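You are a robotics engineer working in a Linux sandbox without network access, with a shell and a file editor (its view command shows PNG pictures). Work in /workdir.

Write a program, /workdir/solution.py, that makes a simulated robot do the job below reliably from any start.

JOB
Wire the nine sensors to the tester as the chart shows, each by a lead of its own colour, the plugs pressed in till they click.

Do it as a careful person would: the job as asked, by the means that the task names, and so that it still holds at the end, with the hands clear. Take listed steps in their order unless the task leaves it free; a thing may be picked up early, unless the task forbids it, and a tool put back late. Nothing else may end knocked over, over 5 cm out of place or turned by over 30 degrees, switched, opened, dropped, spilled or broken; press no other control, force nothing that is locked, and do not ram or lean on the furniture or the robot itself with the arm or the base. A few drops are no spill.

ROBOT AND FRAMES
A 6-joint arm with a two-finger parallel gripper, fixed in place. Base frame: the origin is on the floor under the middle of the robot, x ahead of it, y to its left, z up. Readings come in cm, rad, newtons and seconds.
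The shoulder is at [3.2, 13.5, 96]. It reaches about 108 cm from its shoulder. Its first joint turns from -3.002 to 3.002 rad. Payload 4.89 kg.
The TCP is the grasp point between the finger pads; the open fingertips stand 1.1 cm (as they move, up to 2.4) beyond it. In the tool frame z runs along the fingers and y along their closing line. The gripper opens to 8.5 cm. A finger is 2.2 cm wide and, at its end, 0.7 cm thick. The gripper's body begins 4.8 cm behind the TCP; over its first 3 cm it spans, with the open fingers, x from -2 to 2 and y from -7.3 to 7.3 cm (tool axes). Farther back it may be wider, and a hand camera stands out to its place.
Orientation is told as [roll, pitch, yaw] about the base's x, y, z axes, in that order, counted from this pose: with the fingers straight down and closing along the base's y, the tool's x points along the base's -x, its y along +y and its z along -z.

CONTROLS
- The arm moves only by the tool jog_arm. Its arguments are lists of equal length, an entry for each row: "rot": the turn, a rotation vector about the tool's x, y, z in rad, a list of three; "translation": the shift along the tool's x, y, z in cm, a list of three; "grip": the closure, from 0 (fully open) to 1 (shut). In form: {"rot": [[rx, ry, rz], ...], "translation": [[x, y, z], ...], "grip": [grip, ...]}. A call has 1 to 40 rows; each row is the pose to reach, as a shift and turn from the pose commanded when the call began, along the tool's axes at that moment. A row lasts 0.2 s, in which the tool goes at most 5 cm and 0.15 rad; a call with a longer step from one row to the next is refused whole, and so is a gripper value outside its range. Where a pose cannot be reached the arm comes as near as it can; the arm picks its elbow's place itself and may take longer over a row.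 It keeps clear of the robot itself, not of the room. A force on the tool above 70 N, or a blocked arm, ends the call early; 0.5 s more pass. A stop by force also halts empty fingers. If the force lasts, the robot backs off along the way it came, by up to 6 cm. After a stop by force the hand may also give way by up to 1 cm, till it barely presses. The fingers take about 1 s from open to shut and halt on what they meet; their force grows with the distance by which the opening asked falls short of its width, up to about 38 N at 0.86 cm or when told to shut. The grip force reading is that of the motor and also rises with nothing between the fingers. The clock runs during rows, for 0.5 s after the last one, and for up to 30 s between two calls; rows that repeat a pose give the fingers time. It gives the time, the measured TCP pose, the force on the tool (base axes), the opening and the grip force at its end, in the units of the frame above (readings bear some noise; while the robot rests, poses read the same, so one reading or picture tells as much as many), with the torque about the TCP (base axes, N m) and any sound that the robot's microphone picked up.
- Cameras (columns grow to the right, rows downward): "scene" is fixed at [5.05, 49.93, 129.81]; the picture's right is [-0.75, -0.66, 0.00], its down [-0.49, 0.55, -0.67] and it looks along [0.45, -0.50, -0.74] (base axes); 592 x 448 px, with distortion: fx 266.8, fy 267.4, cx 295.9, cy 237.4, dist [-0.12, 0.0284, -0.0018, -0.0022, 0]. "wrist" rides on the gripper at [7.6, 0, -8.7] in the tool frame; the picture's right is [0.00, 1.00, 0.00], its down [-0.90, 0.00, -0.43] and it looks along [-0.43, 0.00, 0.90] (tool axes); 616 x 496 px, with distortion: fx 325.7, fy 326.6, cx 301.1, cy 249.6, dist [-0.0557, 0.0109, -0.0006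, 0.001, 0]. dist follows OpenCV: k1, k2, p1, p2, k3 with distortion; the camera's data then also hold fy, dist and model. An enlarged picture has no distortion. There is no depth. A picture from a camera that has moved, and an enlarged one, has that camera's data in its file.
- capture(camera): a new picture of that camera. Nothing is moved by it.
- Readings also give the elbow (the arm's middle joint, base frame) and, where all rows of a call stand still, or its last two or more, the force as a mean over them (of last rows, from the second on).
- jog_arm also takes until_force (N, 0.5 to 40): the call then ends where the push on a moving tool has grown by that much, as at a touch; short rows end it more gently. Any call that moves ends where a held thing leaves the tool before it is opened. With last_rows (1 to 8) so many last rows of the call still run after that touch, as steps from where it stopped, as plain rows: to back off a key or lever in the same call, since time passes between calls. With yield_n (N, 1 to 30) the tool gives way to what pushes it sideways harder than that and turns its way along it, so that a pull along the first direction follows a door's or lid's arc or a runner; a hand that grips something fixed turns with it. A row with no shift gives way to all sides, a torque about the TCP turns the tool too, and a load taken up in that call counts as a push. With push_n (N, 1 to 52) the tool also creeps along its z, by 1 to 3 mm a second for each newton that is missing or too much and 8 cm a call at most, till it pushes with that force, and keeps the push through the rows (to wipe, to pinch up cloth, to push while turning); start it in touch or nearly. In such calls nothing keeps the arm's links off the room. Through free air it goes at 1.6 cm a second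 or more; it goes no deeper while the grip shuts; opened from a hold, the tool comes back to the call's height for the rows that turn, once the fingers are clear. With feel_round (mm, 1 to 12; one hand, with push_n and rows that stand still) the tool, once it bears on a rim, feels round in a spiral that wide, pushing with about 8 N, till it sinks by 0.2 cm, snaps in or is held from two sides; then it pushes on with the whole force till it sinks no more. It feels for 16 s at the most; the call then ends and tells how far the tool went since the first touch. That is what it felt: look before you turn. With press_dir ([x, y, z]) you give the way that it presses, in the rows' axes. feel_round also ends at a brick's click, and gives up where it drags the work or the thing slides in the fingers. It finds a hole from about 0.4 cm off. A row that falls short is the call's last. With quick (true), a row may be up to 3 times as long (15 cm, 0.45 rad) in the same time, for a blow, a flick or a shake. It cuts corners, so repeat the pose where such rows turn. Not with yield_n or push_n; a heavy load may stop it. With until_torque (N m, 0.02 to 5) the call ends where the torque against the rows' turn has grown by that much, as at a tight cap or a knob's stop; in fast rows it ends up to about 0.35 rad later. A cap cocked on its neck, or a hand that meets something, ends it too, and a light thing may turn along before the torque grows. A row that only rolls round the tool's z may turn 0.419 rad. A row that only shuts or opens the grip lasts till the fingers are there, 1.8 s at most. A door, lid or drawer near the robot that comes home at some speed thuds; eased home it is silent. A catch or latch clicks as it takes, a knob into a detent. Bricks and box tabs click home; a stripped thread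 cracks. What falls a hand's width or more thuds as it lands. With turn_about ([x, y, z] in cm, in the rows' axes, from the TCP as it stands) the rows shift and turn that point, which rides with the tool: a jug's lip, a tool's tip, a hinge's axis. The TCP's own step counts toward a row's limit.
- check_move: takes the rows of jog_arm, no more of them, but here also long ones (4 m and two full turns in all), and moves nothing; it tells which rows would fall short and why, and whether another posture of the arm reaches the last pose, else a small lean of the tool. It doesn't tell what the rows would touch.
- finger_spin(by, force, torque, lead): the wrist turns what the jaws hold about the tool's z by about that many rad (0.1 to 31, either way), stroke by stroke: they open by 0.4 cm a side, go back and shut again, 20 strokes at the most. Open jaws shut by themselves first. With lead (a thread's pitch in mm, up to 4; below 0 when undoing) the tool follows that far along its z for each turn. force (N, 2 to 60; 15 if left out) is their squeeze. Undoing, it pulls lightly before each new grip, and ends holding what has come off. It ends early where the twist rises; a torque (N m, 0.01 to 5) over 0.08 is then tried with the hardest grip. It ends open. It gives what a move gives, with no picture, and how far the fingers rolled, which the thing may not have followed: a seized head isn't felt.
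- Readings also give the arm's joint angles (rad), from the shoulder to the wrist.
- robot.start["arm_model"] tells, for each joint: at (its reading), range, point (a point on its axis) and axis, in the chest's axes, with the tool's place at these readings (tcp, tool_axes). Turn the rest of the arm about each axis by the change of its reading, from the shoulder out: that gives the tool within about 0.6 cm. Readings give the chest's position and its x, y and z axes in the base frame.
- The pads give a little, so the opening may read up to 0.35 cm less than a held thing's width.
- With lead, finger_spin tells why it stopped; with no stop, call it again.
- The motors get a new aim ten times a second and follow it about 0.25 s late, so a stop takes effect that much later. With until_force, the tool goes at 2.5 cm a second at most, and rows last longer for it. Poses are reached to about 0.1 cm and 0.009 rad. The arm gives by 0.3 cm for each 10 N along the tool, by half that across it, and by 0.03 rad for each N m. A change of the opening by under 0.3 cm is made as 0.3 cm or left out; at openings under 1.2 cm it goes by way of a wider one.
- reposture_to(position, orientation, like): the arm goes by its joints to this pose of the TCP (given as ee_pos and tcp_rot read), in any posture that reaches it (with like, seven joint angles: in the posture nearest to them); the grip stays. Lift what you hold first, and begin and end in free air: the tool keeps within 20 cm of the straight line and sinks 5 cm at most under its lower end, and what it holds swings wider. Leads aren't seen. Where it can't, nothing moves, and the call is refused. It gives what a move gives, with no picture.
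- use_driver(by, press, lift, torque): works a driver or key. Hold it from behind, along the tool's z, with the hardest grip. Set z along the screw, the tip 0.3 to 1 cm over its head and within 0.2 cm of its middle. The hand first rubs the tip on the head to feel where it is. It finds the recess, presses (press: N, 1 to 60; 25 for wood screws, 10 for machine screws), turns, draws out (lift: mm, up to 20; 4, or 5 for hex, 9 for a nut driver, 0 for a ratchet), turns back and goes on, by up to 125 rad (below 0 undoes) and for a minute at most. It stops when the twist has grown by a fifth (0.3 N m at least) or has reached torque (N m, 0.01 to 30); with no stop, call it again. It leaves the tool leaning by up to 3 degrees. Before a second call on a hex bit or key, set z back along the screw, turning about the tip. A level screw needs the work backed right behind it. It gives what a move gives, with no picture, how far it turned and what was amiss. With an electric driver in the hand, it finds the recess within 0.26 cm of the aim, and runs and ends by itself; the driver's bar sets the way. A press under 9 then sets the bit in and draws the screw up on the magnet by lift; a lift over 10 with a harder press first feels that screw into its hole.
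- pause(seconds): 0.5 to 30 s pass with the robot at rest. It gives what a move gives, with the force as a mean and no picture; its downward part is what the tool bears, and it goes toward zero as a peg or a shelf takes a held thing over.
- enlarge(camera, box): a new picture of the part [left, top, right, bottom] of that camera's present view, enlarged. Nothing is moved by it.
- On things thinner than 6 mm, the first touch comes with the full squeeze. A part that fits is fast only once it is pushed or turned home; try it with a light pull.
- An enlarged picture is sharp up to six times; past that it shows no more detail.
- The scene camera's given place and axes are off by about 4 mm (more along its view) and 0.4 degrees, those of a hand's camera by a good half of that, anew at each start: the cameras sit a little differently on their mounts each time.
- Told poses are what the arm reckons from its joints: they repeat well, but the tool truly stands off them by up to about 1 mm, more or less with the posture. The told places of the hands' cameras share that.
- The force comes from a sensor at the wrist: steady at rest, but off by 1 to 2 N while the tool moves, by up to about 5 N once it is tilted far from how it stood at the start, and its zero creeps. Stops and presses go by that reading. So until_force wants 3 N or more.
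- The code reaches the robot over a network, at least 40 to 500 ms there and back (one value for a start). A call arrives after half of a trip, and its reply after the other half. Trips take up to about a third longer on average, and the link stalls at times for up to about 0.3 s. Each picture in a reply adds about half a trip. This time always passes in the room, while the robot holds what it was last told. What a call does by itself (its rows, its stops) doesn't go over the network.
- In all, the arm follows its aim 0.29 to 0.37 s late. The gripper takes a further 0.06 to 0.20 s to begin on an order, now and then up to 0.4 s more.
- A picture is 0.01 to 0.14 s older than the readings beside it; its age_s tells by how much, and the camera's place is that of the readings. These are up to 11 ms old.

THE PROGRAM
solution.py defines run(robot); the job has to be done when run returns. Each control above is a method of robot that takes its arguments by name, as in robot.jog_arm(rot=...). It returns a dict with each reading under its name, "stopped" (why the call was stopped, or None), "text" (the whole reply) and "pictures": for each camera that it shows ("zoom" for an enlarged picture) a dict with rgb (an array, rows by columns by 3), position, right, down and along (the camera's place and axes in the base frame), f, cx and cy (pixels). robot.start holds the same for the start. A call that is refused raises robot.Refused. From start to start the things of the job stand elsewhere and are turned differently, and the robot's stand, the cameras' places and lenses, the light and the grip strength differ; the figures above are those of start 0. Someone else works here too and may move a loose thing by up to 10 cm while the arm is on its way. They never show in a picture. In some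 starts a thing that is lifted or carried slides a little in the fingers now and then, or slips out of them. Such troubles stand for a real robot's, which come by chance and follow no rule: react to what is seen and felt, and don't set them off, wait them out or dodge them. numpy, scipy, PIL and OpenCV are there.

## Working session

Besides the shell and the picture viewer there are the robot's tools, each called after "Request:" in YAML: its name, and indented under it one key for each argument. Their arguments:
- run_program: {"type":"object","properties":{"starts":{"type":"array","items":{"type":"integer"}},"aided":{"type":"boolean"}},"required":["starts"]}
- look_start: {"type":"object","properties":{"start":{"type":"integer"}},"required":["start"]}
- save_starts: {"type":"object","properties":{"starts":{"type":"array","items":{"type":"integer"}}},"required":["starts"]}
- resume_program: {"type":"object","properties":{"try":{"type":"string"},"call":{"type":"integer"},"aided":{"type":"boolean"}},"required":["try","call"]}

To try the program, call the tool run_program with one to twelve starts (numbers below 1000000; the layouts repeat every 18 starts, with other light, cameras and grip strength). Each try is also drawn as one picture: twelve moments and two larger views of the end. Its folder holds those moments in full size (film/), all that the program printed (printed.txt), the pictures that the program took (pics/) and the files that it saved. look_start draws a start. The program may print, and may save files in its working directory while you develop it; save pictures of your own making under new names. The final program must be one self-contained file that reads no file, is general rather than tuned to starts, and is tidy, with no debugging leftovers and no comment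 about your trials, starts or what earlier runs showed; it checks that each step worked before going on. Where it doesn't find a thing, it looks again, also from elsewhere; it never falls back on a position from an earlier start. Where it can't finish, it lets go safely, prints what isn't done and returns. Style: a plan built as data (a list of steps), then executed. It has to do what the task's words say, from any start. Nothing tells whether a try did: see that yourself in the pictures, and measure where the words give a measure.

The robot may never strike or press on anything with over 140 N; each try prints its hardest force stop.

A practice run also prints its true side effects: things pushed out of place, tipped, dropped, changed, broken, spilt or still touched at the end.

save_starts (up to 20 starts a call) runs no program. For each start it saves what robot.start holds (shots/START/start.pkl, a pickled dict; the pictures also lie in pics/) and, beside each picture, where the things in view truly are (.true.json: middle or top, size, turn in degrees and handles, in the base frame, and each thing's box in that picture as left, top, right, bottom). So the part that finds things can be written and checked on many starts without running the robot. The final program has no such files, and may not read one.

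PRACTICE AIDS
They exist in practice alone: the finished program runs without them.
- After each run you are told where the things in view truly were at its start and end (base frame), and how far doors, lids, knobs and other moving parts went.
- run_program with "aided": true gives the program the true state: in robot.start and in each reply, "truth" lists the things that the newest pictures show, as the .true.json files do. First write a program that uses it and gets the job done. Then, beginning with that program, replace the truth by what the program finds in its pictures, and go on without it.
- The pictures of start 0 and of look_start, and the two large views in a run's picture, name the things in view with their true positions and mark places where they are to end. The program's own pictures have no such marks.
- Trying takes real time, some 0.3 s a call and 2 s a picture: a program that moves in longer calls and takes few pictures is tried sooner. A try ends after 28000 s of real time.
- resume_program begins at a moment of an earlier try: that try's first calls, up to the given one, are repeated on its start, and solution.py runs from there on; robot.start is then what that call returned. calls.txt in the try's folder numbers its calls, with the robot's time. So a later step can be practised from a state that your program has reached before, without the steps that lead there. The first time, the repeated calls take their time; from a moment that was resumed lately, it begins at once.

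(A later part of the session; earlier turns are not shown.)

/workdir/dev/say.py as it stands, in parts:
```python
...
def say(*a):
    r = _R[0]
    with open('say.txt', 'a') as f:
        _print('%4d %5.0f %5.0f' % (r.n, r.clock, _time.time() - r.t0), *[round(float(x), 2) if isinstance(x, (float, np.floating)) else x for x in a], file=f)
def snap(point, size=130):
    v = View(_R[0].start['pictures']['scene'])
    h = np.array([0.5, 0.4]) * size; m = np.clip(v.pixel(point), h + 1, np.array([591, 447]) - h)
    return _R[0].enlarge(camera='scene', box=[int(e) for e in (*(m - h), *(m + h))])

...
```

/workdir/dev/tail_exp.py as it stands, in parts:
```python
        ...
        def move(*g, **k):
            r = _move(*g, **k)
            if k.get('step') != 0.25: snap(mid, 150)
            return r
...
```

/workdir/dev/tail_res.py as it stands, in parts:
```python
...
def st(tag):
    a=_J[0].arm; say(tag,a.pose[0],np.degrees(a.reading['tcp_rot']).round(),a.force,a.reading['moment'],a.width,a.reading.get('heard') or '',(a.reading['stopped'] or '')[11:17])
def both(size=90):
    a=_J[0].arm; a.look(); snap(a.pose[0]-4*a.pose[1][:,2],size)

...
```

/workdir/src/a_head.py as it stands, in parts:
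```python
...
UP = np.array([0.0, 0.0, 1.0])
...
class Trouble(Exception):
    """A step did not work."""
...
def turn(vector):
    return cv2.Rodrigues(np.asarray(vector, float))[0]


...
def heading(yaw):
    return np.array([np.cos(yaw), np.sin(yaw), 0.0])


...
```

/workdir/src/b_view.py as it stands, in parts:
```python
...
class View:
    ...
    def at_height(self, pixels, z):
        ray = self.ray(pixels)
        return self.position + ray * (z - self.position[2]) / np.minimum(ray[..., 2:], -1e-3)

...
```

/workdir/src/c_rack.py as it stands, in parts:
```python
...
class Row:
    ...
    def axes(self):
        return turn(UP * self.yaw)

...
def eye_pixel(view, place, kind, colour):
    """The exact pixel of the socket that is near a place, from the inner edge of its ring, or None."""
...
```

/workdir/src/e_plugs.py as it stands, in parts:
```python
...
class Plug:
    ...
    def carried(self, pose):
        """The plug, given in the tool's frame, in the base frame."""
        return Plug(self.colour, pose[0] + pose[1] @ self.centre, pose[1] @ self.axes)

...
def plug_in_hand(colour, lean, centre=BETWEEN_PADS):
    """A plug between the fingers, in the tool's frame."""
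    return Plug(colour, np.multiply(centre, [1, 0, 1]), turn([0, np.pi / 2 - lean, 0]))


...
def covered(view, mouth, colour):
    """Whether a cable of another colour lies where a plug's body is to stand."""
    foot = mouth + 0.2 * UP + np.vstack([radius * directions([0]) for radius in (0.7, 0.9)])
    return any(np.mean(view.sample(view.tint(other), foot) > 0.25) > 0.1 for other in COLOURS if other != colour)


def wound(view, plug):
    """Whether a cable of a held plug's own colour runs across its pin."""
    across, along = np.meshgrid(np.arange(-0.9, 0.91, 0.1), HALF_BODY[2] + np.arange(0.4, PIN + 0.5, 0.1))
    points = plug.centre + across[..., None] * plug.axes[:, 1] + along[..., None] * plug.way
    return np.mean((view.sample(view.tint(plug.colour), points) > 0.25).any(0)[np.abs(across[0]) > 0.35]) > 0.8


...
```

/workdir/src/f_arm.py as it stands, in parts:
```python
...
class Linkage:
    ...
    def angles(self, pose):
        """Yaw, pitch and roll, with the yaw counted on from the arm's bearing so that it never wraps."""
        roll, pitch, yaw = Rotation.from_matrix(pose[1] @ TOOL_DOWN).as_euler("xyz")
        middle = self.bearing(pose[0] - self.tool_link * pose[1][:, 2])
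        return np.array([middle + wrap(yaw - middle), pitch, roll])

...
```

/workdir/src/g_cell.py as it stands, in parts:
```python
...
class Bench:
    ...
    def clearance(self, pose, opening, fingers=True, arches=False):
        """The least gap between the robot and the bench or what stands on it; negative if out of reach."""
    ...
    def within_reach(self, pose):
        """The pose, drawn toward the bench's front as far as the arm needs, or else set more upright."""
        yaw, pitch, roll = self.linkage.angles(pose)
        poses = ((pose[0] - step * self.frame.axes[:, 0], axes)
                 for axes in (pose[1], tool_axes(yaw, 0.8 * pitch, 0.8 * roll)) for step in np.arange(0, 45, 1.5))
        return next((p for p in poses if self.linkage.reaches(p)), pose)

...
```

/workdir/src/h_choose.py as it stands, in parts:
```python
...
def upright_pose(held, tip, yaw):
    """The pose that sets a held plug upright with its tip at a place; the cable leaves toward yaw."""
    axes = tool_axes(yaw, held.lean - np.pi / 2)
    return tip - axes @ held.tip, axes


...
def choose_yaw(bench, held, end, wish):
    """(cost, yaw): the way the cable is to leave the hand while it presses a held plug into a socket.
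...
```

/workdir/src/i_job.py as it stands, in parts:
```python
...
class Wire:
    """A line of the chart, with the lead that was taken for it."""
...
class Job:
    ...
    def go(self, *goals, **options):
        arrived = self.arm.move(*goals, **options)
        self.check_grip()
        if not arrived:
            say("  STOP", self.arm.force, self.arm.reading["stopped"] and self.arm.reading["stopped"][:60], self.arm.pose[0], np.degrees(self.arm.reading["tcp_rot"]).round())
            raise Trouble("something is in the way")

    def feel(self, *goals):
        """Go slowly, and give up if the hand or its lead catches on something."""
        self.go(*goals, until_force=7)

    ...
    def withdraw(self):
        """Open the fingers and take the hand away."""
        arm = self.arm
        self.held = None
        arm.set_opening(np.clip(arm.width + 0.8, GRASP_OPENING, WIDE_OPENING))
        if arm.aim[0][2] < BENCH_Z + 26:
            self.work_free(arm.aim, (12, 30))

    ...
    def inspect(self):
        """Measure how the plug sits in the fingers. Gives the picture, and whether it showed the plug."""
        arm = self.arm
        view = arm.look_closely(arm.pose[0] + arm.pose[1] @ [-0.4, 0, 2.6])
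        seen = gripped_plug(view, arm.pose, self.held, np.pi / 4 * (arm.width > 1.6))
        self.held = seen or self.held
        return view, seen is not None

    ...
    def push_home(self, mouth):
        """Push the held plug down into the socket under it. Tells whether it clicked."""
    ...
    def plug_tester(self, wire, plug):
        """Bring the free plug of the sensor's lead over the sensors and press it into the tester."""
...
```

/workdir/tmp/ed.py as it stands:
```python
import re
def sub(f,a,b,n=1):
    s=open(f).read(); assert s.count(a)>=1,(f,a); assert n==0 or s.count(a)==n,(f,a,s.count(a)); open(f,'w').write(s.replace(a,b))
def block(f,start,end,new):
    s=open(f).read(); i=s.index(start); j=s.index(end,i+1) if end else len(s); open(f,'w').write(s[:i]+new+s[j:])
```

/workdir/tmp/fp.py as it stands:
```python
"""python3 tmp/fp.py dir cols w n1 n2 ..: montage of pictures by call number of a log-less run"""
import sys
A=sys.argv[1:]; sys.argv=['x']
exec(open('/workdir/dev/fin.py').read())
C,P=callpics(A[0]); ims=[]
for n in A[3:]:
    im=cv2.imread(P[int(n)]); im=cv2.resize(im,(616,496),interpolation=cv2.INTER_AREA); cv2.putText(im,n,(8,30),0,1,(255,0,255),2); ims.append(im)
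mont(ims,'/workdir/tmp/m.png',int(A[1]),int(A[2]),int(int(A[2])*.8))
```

View /workdir/tmp/m.png

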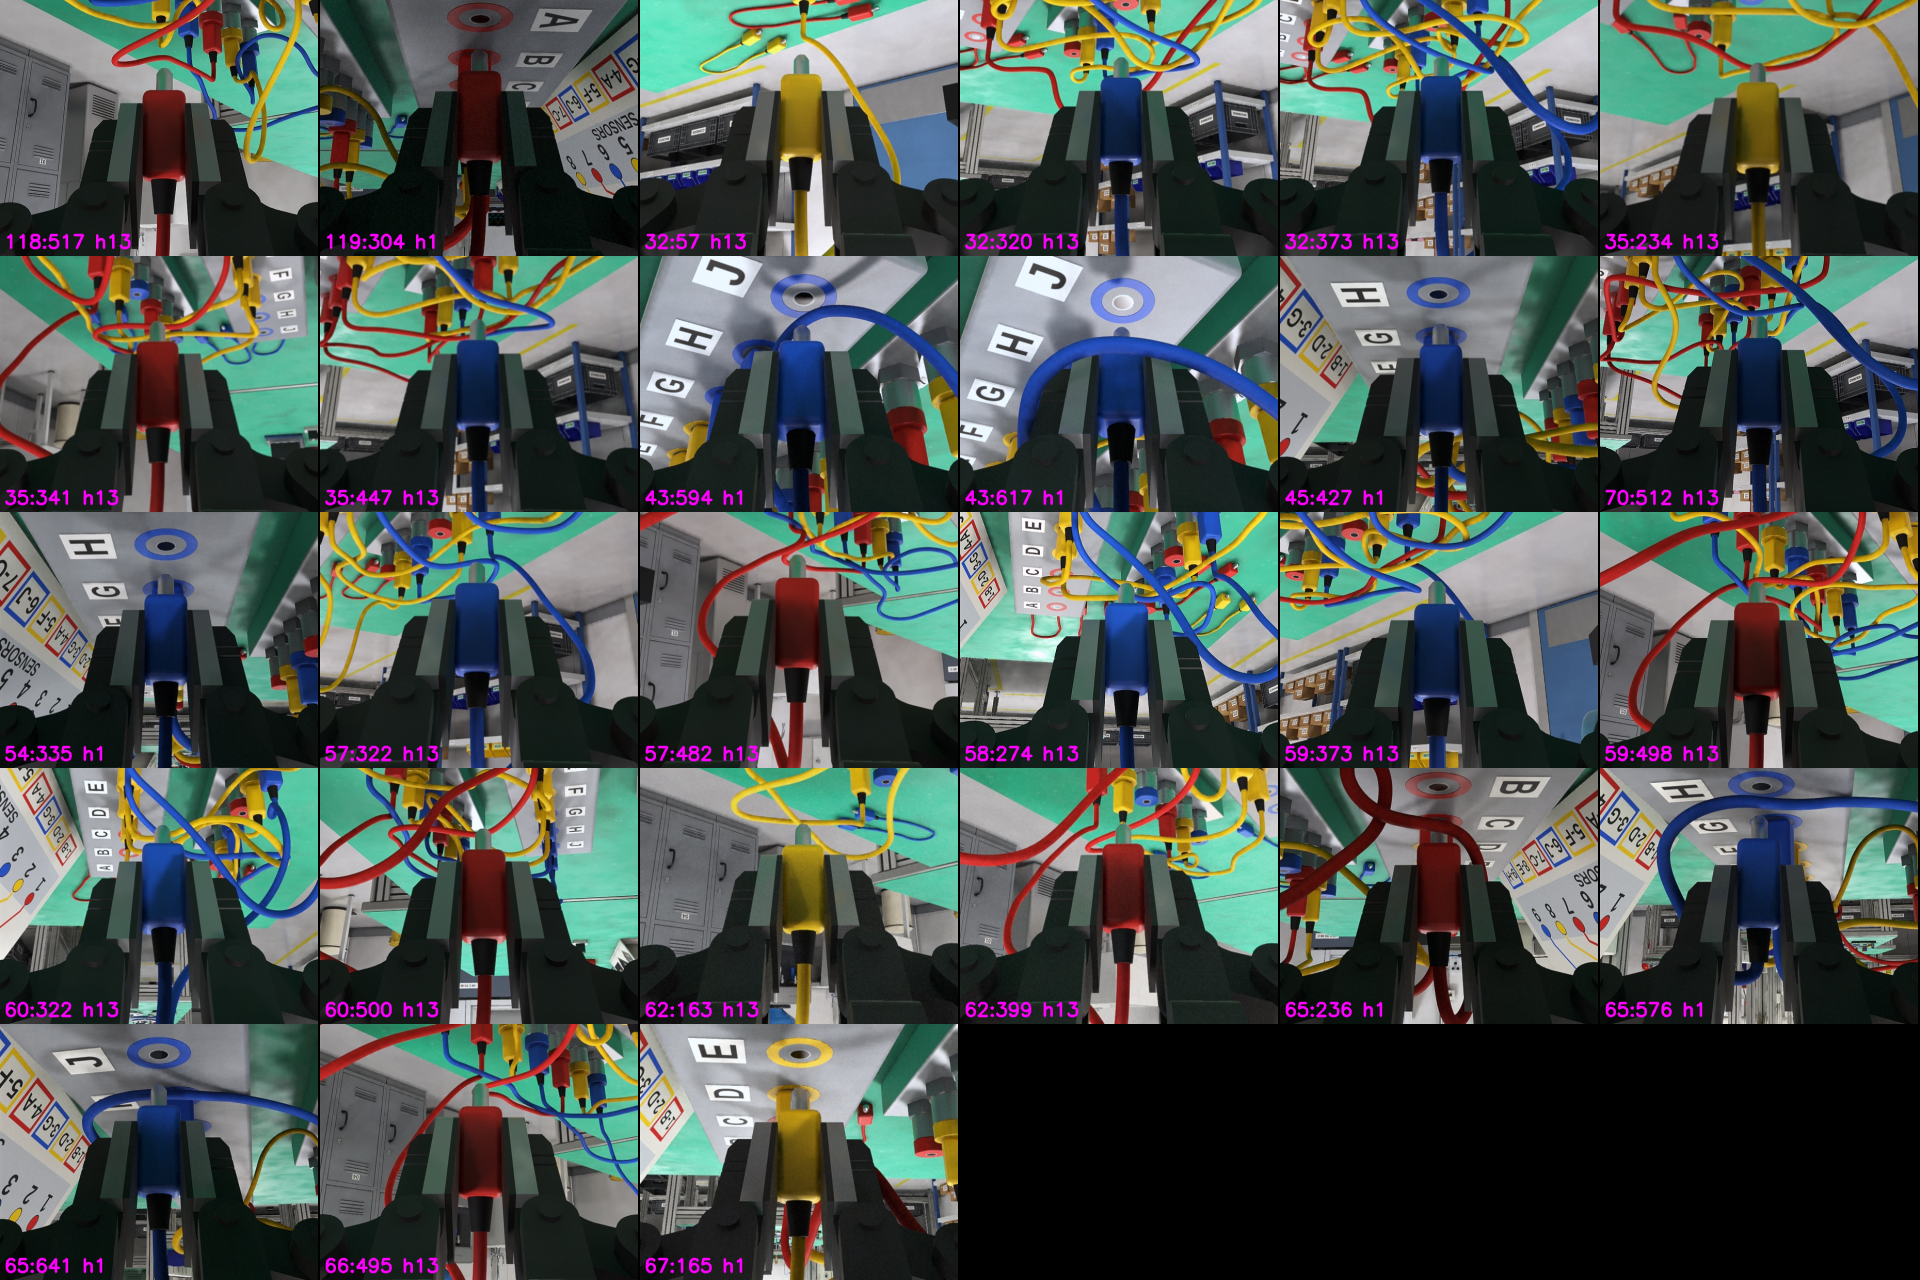

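```bash
cd /workdir && python3 - <<'E'
import sys; sys.path.insert(0,'tmp')
from ed import *
f='src/i_job.py'
block(f,'    def press(self, end, yaw):','    def grip_seated','''    def unwind(self, end, wished_yaw):
        """Lift the held plug from over a socket and turn the hand, to get the cable off its pin. Gives the new yaw."""
        arm, bench = self.arm, self.bench
        yaws = arm.linkage.angles(arm.aim)[0], choose_yaw(bench, self.held, end, wished_yaw)[1]
        say("  UNWIND", np.degrees(yaws))
        self.feel(*(bench.within_reach(upright_pose(self.held, bench.socket(end) + 13 * UP, yaw)) for yaw in yaws))
        return yaws[1]

    def press(self, end, yaw):
        """Bring the held plug down on a socket, press it in till it clicks, and let go."""
        def over(*places):
            poses = [upright_pose(self.held, socket + out * outward + height * UP, yaw) for out, height in places]
            return [pose for pose in poses[:-1] if bench.clearance(pose, arm.width, fingers=False) > 0.3] + poses[-1:]

        arm, bench = self.arm, self.bench
        socket = bench.socket(end)
        other_yaws = [2 * bench.frame.yaw - yaw, bench.frame.yaw] if end[0] == "tester" else []
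        # Coming in low and from outside the rows, the hand pushes other cables aside instead of down on the socket.
        outward, offset = (-bench.frame.axes[:, 0], 4) if end[0] == "sensor" else (bench.frame.axes[:, 0], 0)
        # In further attempts the pin first sweeps the socket's top clear of them, inward and outward by turns.
        for attempt, miss in enumerate(((0, 0), (0, 0), (0, 0), (0.2, 0), (-0.2, 0), (0, 0.2), (0, -0.2))):
            for height in (5, 11):
                if attempt:
                    self.feel(*over((0, height - 3.5), (offset, height)))
                view, seen = self.inspect()
                if known := seen or attempt == 0:
                    break
            if not (known and self.held.fit_to_press):
                raise Trouble("the plug has slid in the fingers")
            tangled = wound(view, self.held.carried(arm.pose))
            if attempt or end in self.proud:
                first, last = ((3.5, -4.5), (-2.5, 3.5))[self.sweeps.count(end) % 2]
                self.sweeps.append(end)
                arm.move(*over((first, 3), (first, 0.2), (last, 0.2), (0, 0.2)), until_force=5)
                self.go(*over((0, 1.2)), step=1)
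            else:
                self.feel(*over((offset, 5), (offset, 1.2), (0, 1.2)))
            view, _ = self.inspect()
            if other_yaws and tangled and wound(view, self.held.carried(arm.pose)):
                yaw = self.unwind(end, other_yaws.pop(0))
                continue
            pixel, frame = eye_pixel(view, socket, end[0], self.held.colour), turn(yaw * UP)
            if pixel is not None:
                if attempt == 0 and covered(view, socket, self.held.colour):
                    say("  COVERED")
                    continue
                self.eye_offsets.append((view.at_height(pixel, socket[2]) - socket) @ frame)
            mouth = socket + frame @ (np.median(self.eye_offsets[-3:] or [np.zeros(3)], 0) + [*miss, 0])
            arm.move(upright_pose(self.held, mouth + 0.5 * UP, yaw), until_force=10)
            if self.push_home(mouth):
                bench.seated[end] = yaw
                self.proud.pop(end, None)
                self.withdraw()
                return
            snap(socket)
        raise Trouble("the plug did not click")

''')
E
cat > tmp/body12.py <<'E'
def body(job):
    arm,bench=job.arm,job.bench
    job.held=plug_in_hand('yellow',0.95)
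    w=Wire(4,5); w.lanes=[heading(bench.frame.yaw+3.0)]
    job.pick=lambda *a:None
    job.plug_tester(w,job.held.carried(arm.pose)); st('done'); both(120)
E
python3 dev/mkhook.py tmp/body12.py; python3 tmp/fp.py runs/055_start208 5 385 185 210 214 221 237 240 244 250 290 293 297 319 322 326
```

```text
(no output)
```

Request:
resume_program:
  try: "055_start208"
  call: 77
  aided: true

```text
start 208: the program ran to its end; ended at 257 s after 16 calls; force stops 0; side effects: none; picture: runs/058_start208/film.png
truly, at the start (base frame, cm): red lead middle [60.9, 19.4, 74.3]; red plug middle [61.0, 9.9, 74.7], turned -79.0 degrees; red plug middle [64.9, 10.8, 74.7], turned -42.0 degrees; yellow lead middle [54.6, 22.1, 74.3]; yellow plug middle [53.3, 12.7, 74.7], turned -87.0 degrees; yellow plug middle [57.3, 13.0, 74.7], turned -51.0 degrees; blue lead middle [57.9, -30.3, 74.5]; blue plug middle [59.2, -20.8, 74.7], turned 141.0 degrees; blue plug middle [62.8, -22.5, 74.7], turned -27.0 degrees; red lead middle [75.7, 29.5, 74.3]; red plug middle [69.9, 22.0, 74.7], turned -117.0 degrees; red plug middle [73.5, 20.3, 74.7], turned -81.0 degrees; yellow lead middle [56.6, -19.4, 74.5]; yellow plug middle [55.8, -13.9, 74.7], turned 60.0 degrees; yellow plug middle [59.8, -13.7, 74.7], turned -22.0 degrees; blue lead middle [74.1, -41.6, 74.3]
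truly, at the end (base frame, cm): red lead middle [60.9, 19.4, 74.3]; red plug middle [61.0, 9.9, 74.7], turned -79.0 degrees; red plug middle [64.9, 10.8, 74.7], turned -42.0 degrees; yellow lead middle [54.6, 22.1, 74.3]; yellow plug middle [53.3, 12.7, 74.7], turned -87.0 degrees; yellow plug middle [57.3, 13.0, 74.7], turned -51.0 degrees; blue lead middle [57.9, -30.3, 74.5]; blue plug middle [59.2, -20.8, 74.7], turned -18.0 degrees; blue plug middle [62.8, -22.5, 74.7], turned -27.0 degrees; red lead middle [75.7, 29.5, 74.3]; red plug middle [69.9, 22.0, 74.7], turned -117.0 degrees; red plug middle [73.5, 20.3, 74.7], turned -81.0 degrees; yellow lead middle [78.4, -8.1, 83.6]; yellow plug middle [70.6, -6.1, 82.1], turned 143.0 degrees; yellow plug middle [81.0, -10.2, 82.6], turned 44.0 degrees; blue lead middle [74.1, -41.6, 74.3]
```

```bash
cd /workdir && cut -c1-150 $(ls -d runs/* | tail -1)/say.txt
```

```text
   2   215     3   held (array([-0.21, -0.02,  2.59]), 48.6) 0.93 0.38
   2   215     3   yaw -133.38 cost 1.18
   4   230    27   held (array([-0.21, -0.02,  2.59]), 48.6) 0.93 0.93
   6   238    43   held (array([-0.16,  0.09,  2.38]), 56.2) 0.95 0.9
   8   243    54   push 0.3 [ 0.03 -0.08 -0.65] [-0.5 -0.1  2.4] False
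   9   246    59   push 0.3 [ 0.08  0.05 -1.11] [ 1.  -1.  22.2] True
  10   246    61   firm [ 0.09  0.04 -1.14] [-1.2 -0.7 23.3]
  14   257    71 done [ 82.09  -7.08 100.39] [   0.  -35. -134.] [-0.8 -0.4  1. ] [0.11, -0.17, 0.04] 2.6  
```

View /workdir/tmp/m.png

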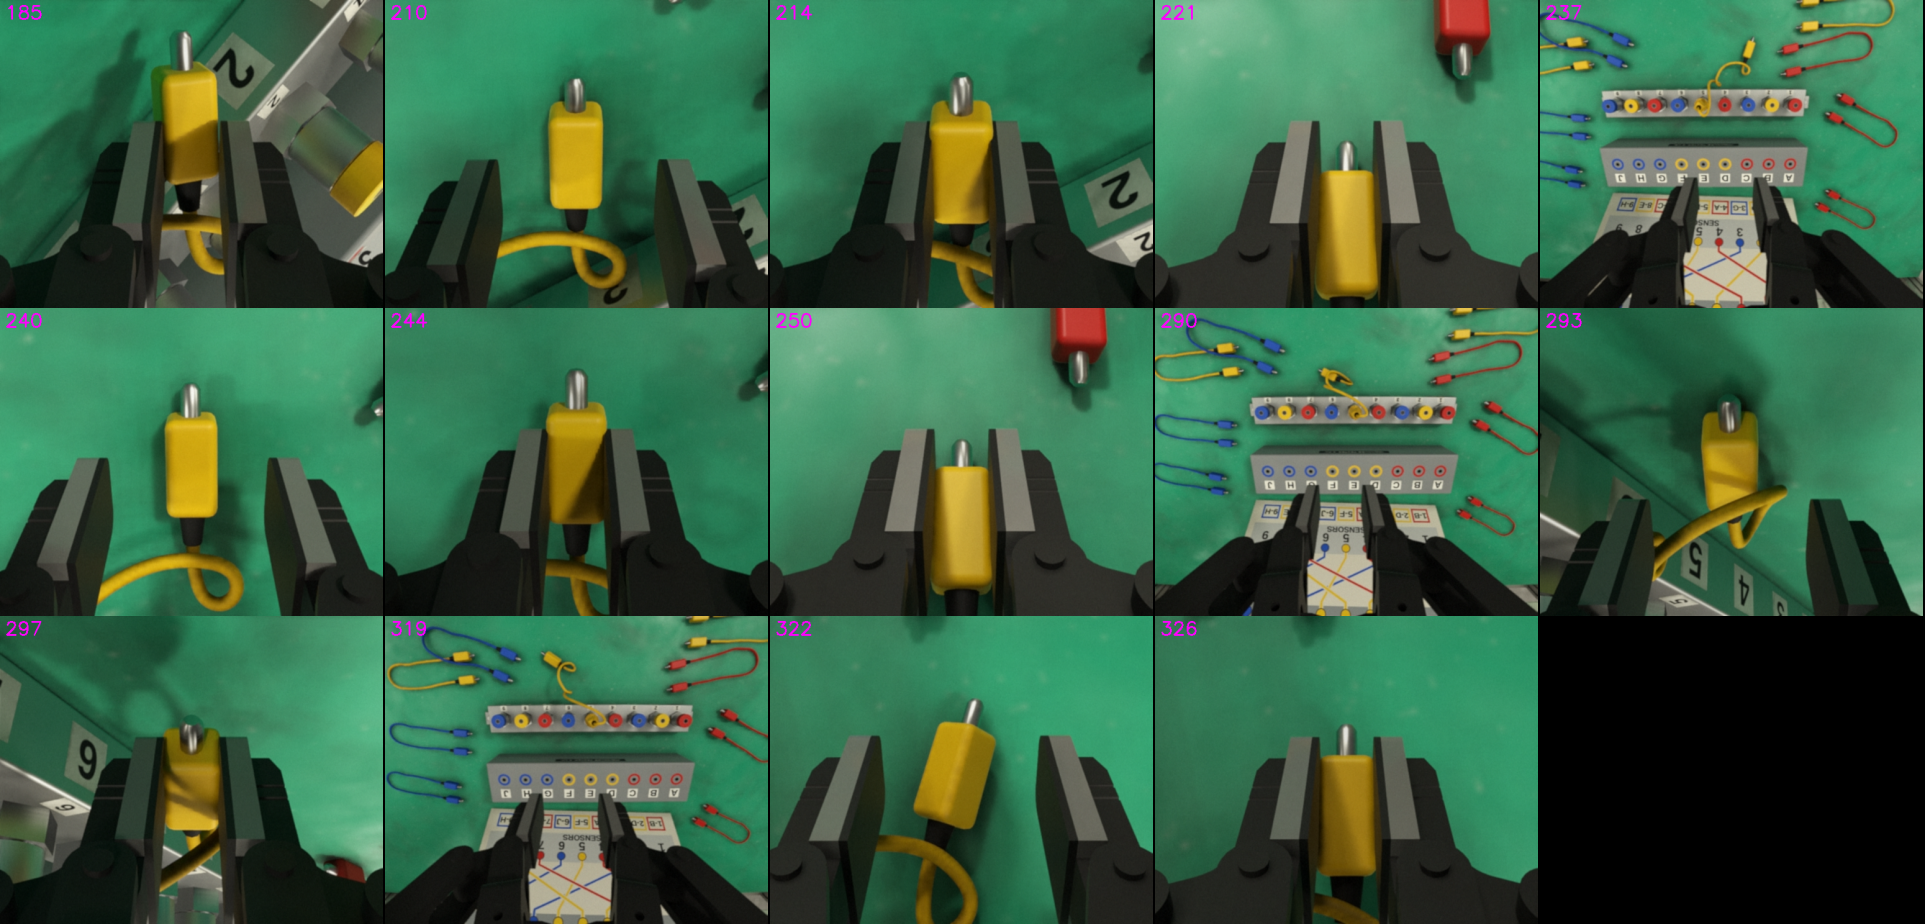

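```bash
cd /workdir && ls && wc -l src/* && cat dev/build.sh && cat dev/final.py && cat tmp/u2.py && cat tmp/body12.py && cat dev/hookcases.txt
```

```text
__pycache__
bak
dev
keep
pics
runs
shots
solution.py
src
start0
tmp
   80 src/a_head.py
  112 src/b_view.py
  121 src/c_rack.py
   65 src/d_chart.py
  325 src/e_plugs.py
  146 src/f_arm.py
  203 src/g_cell.py
  271 src/h_choose.py
  632 src/i_job.py
   22 src/j_run.py
 1977 total
cd /workdir; cat src/*.py dev/log.py dev/say.py dev/${1:-tail}.py > solution.py; python3 dev/lint.py
import glob,re
s=''.join(open(f).read() for f in sorted(glob.glob('/workdir/src/*.py')))
s=''.join(l for l in s.splitlines(True) if not re.match(r'\s*(say|snap|say_mate)\(',l))
s=re.sub(r'\n{4,}','\n\n\n',s).rstrip()+'\n'
open('/workdir/solution.py','w').write(s)
exec(open('/workdir/dev/env.py').read())
import re
say=lambda *a:None
ims=[];tot=0
for d in sorted(glob.glob('keep/024_*')+glob.glob('keep/033_*')+glob.glob('keep/048_*')):
    F=run_pics(d); rows,mount,b=run_cal(d); H={}
    for l in open(d+'/say.txt'):
        m=re.match(r'\s*(\d+).*held \(array\(\[(.*)\]\), (.*?)\)',l)
        w=re.search(r'WIRE (\d)',l)
        if w: col=COLOURS[(int(w[1])-1)%3]
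        if m: H[int(m[1])]=(col,np.array(eval(m[2])),np.radians(float(m[3])))
    out=''
    for n,name,k,o,t in log(d):
        if 'ee_pos' in o: pose=pose_of(o)
        if n in H and name=='enlarge':
            col,c,lean=H[n]; p=plug_in_hand(col,lean,c).carried(pose); loc=rows['tester'].local(p.tip)
            if abs(loc[0])<4 and abs(loc[1])<18 and loc[2]>0:
                v=View(pic(F[n]),mount,b); tot+=1
                if wound(v,p):
                    out+=f' {n}(h{loc[2]:.0f})'; im=bgr(v); im=cv2.resize(im,(616,496)); cv2.putText(im,f'{d[14:]}:{n} h{loc[2]:.0f}',(8,480),0,1.2,(255,0,255),3); ims.append(im)
    print(d,out)
print(tot,len(ims)); mont(ims[:30],'tmp/m.png',6,320,256)
def body(job):
    arm,bench=job.arm,job.bench
    job.held=plug_in_hand('yellow',0.95)
    w=Wire(4,5); w.lanes=[heading(bench.frame.yaw+3.0)]
    job.pick=lambda *a:None
    job.plug_tester(w,job.held.carried(arm.pose)); st('done'); both(120)
[('055_start208',77,{('sensor',4):2.5})]
```

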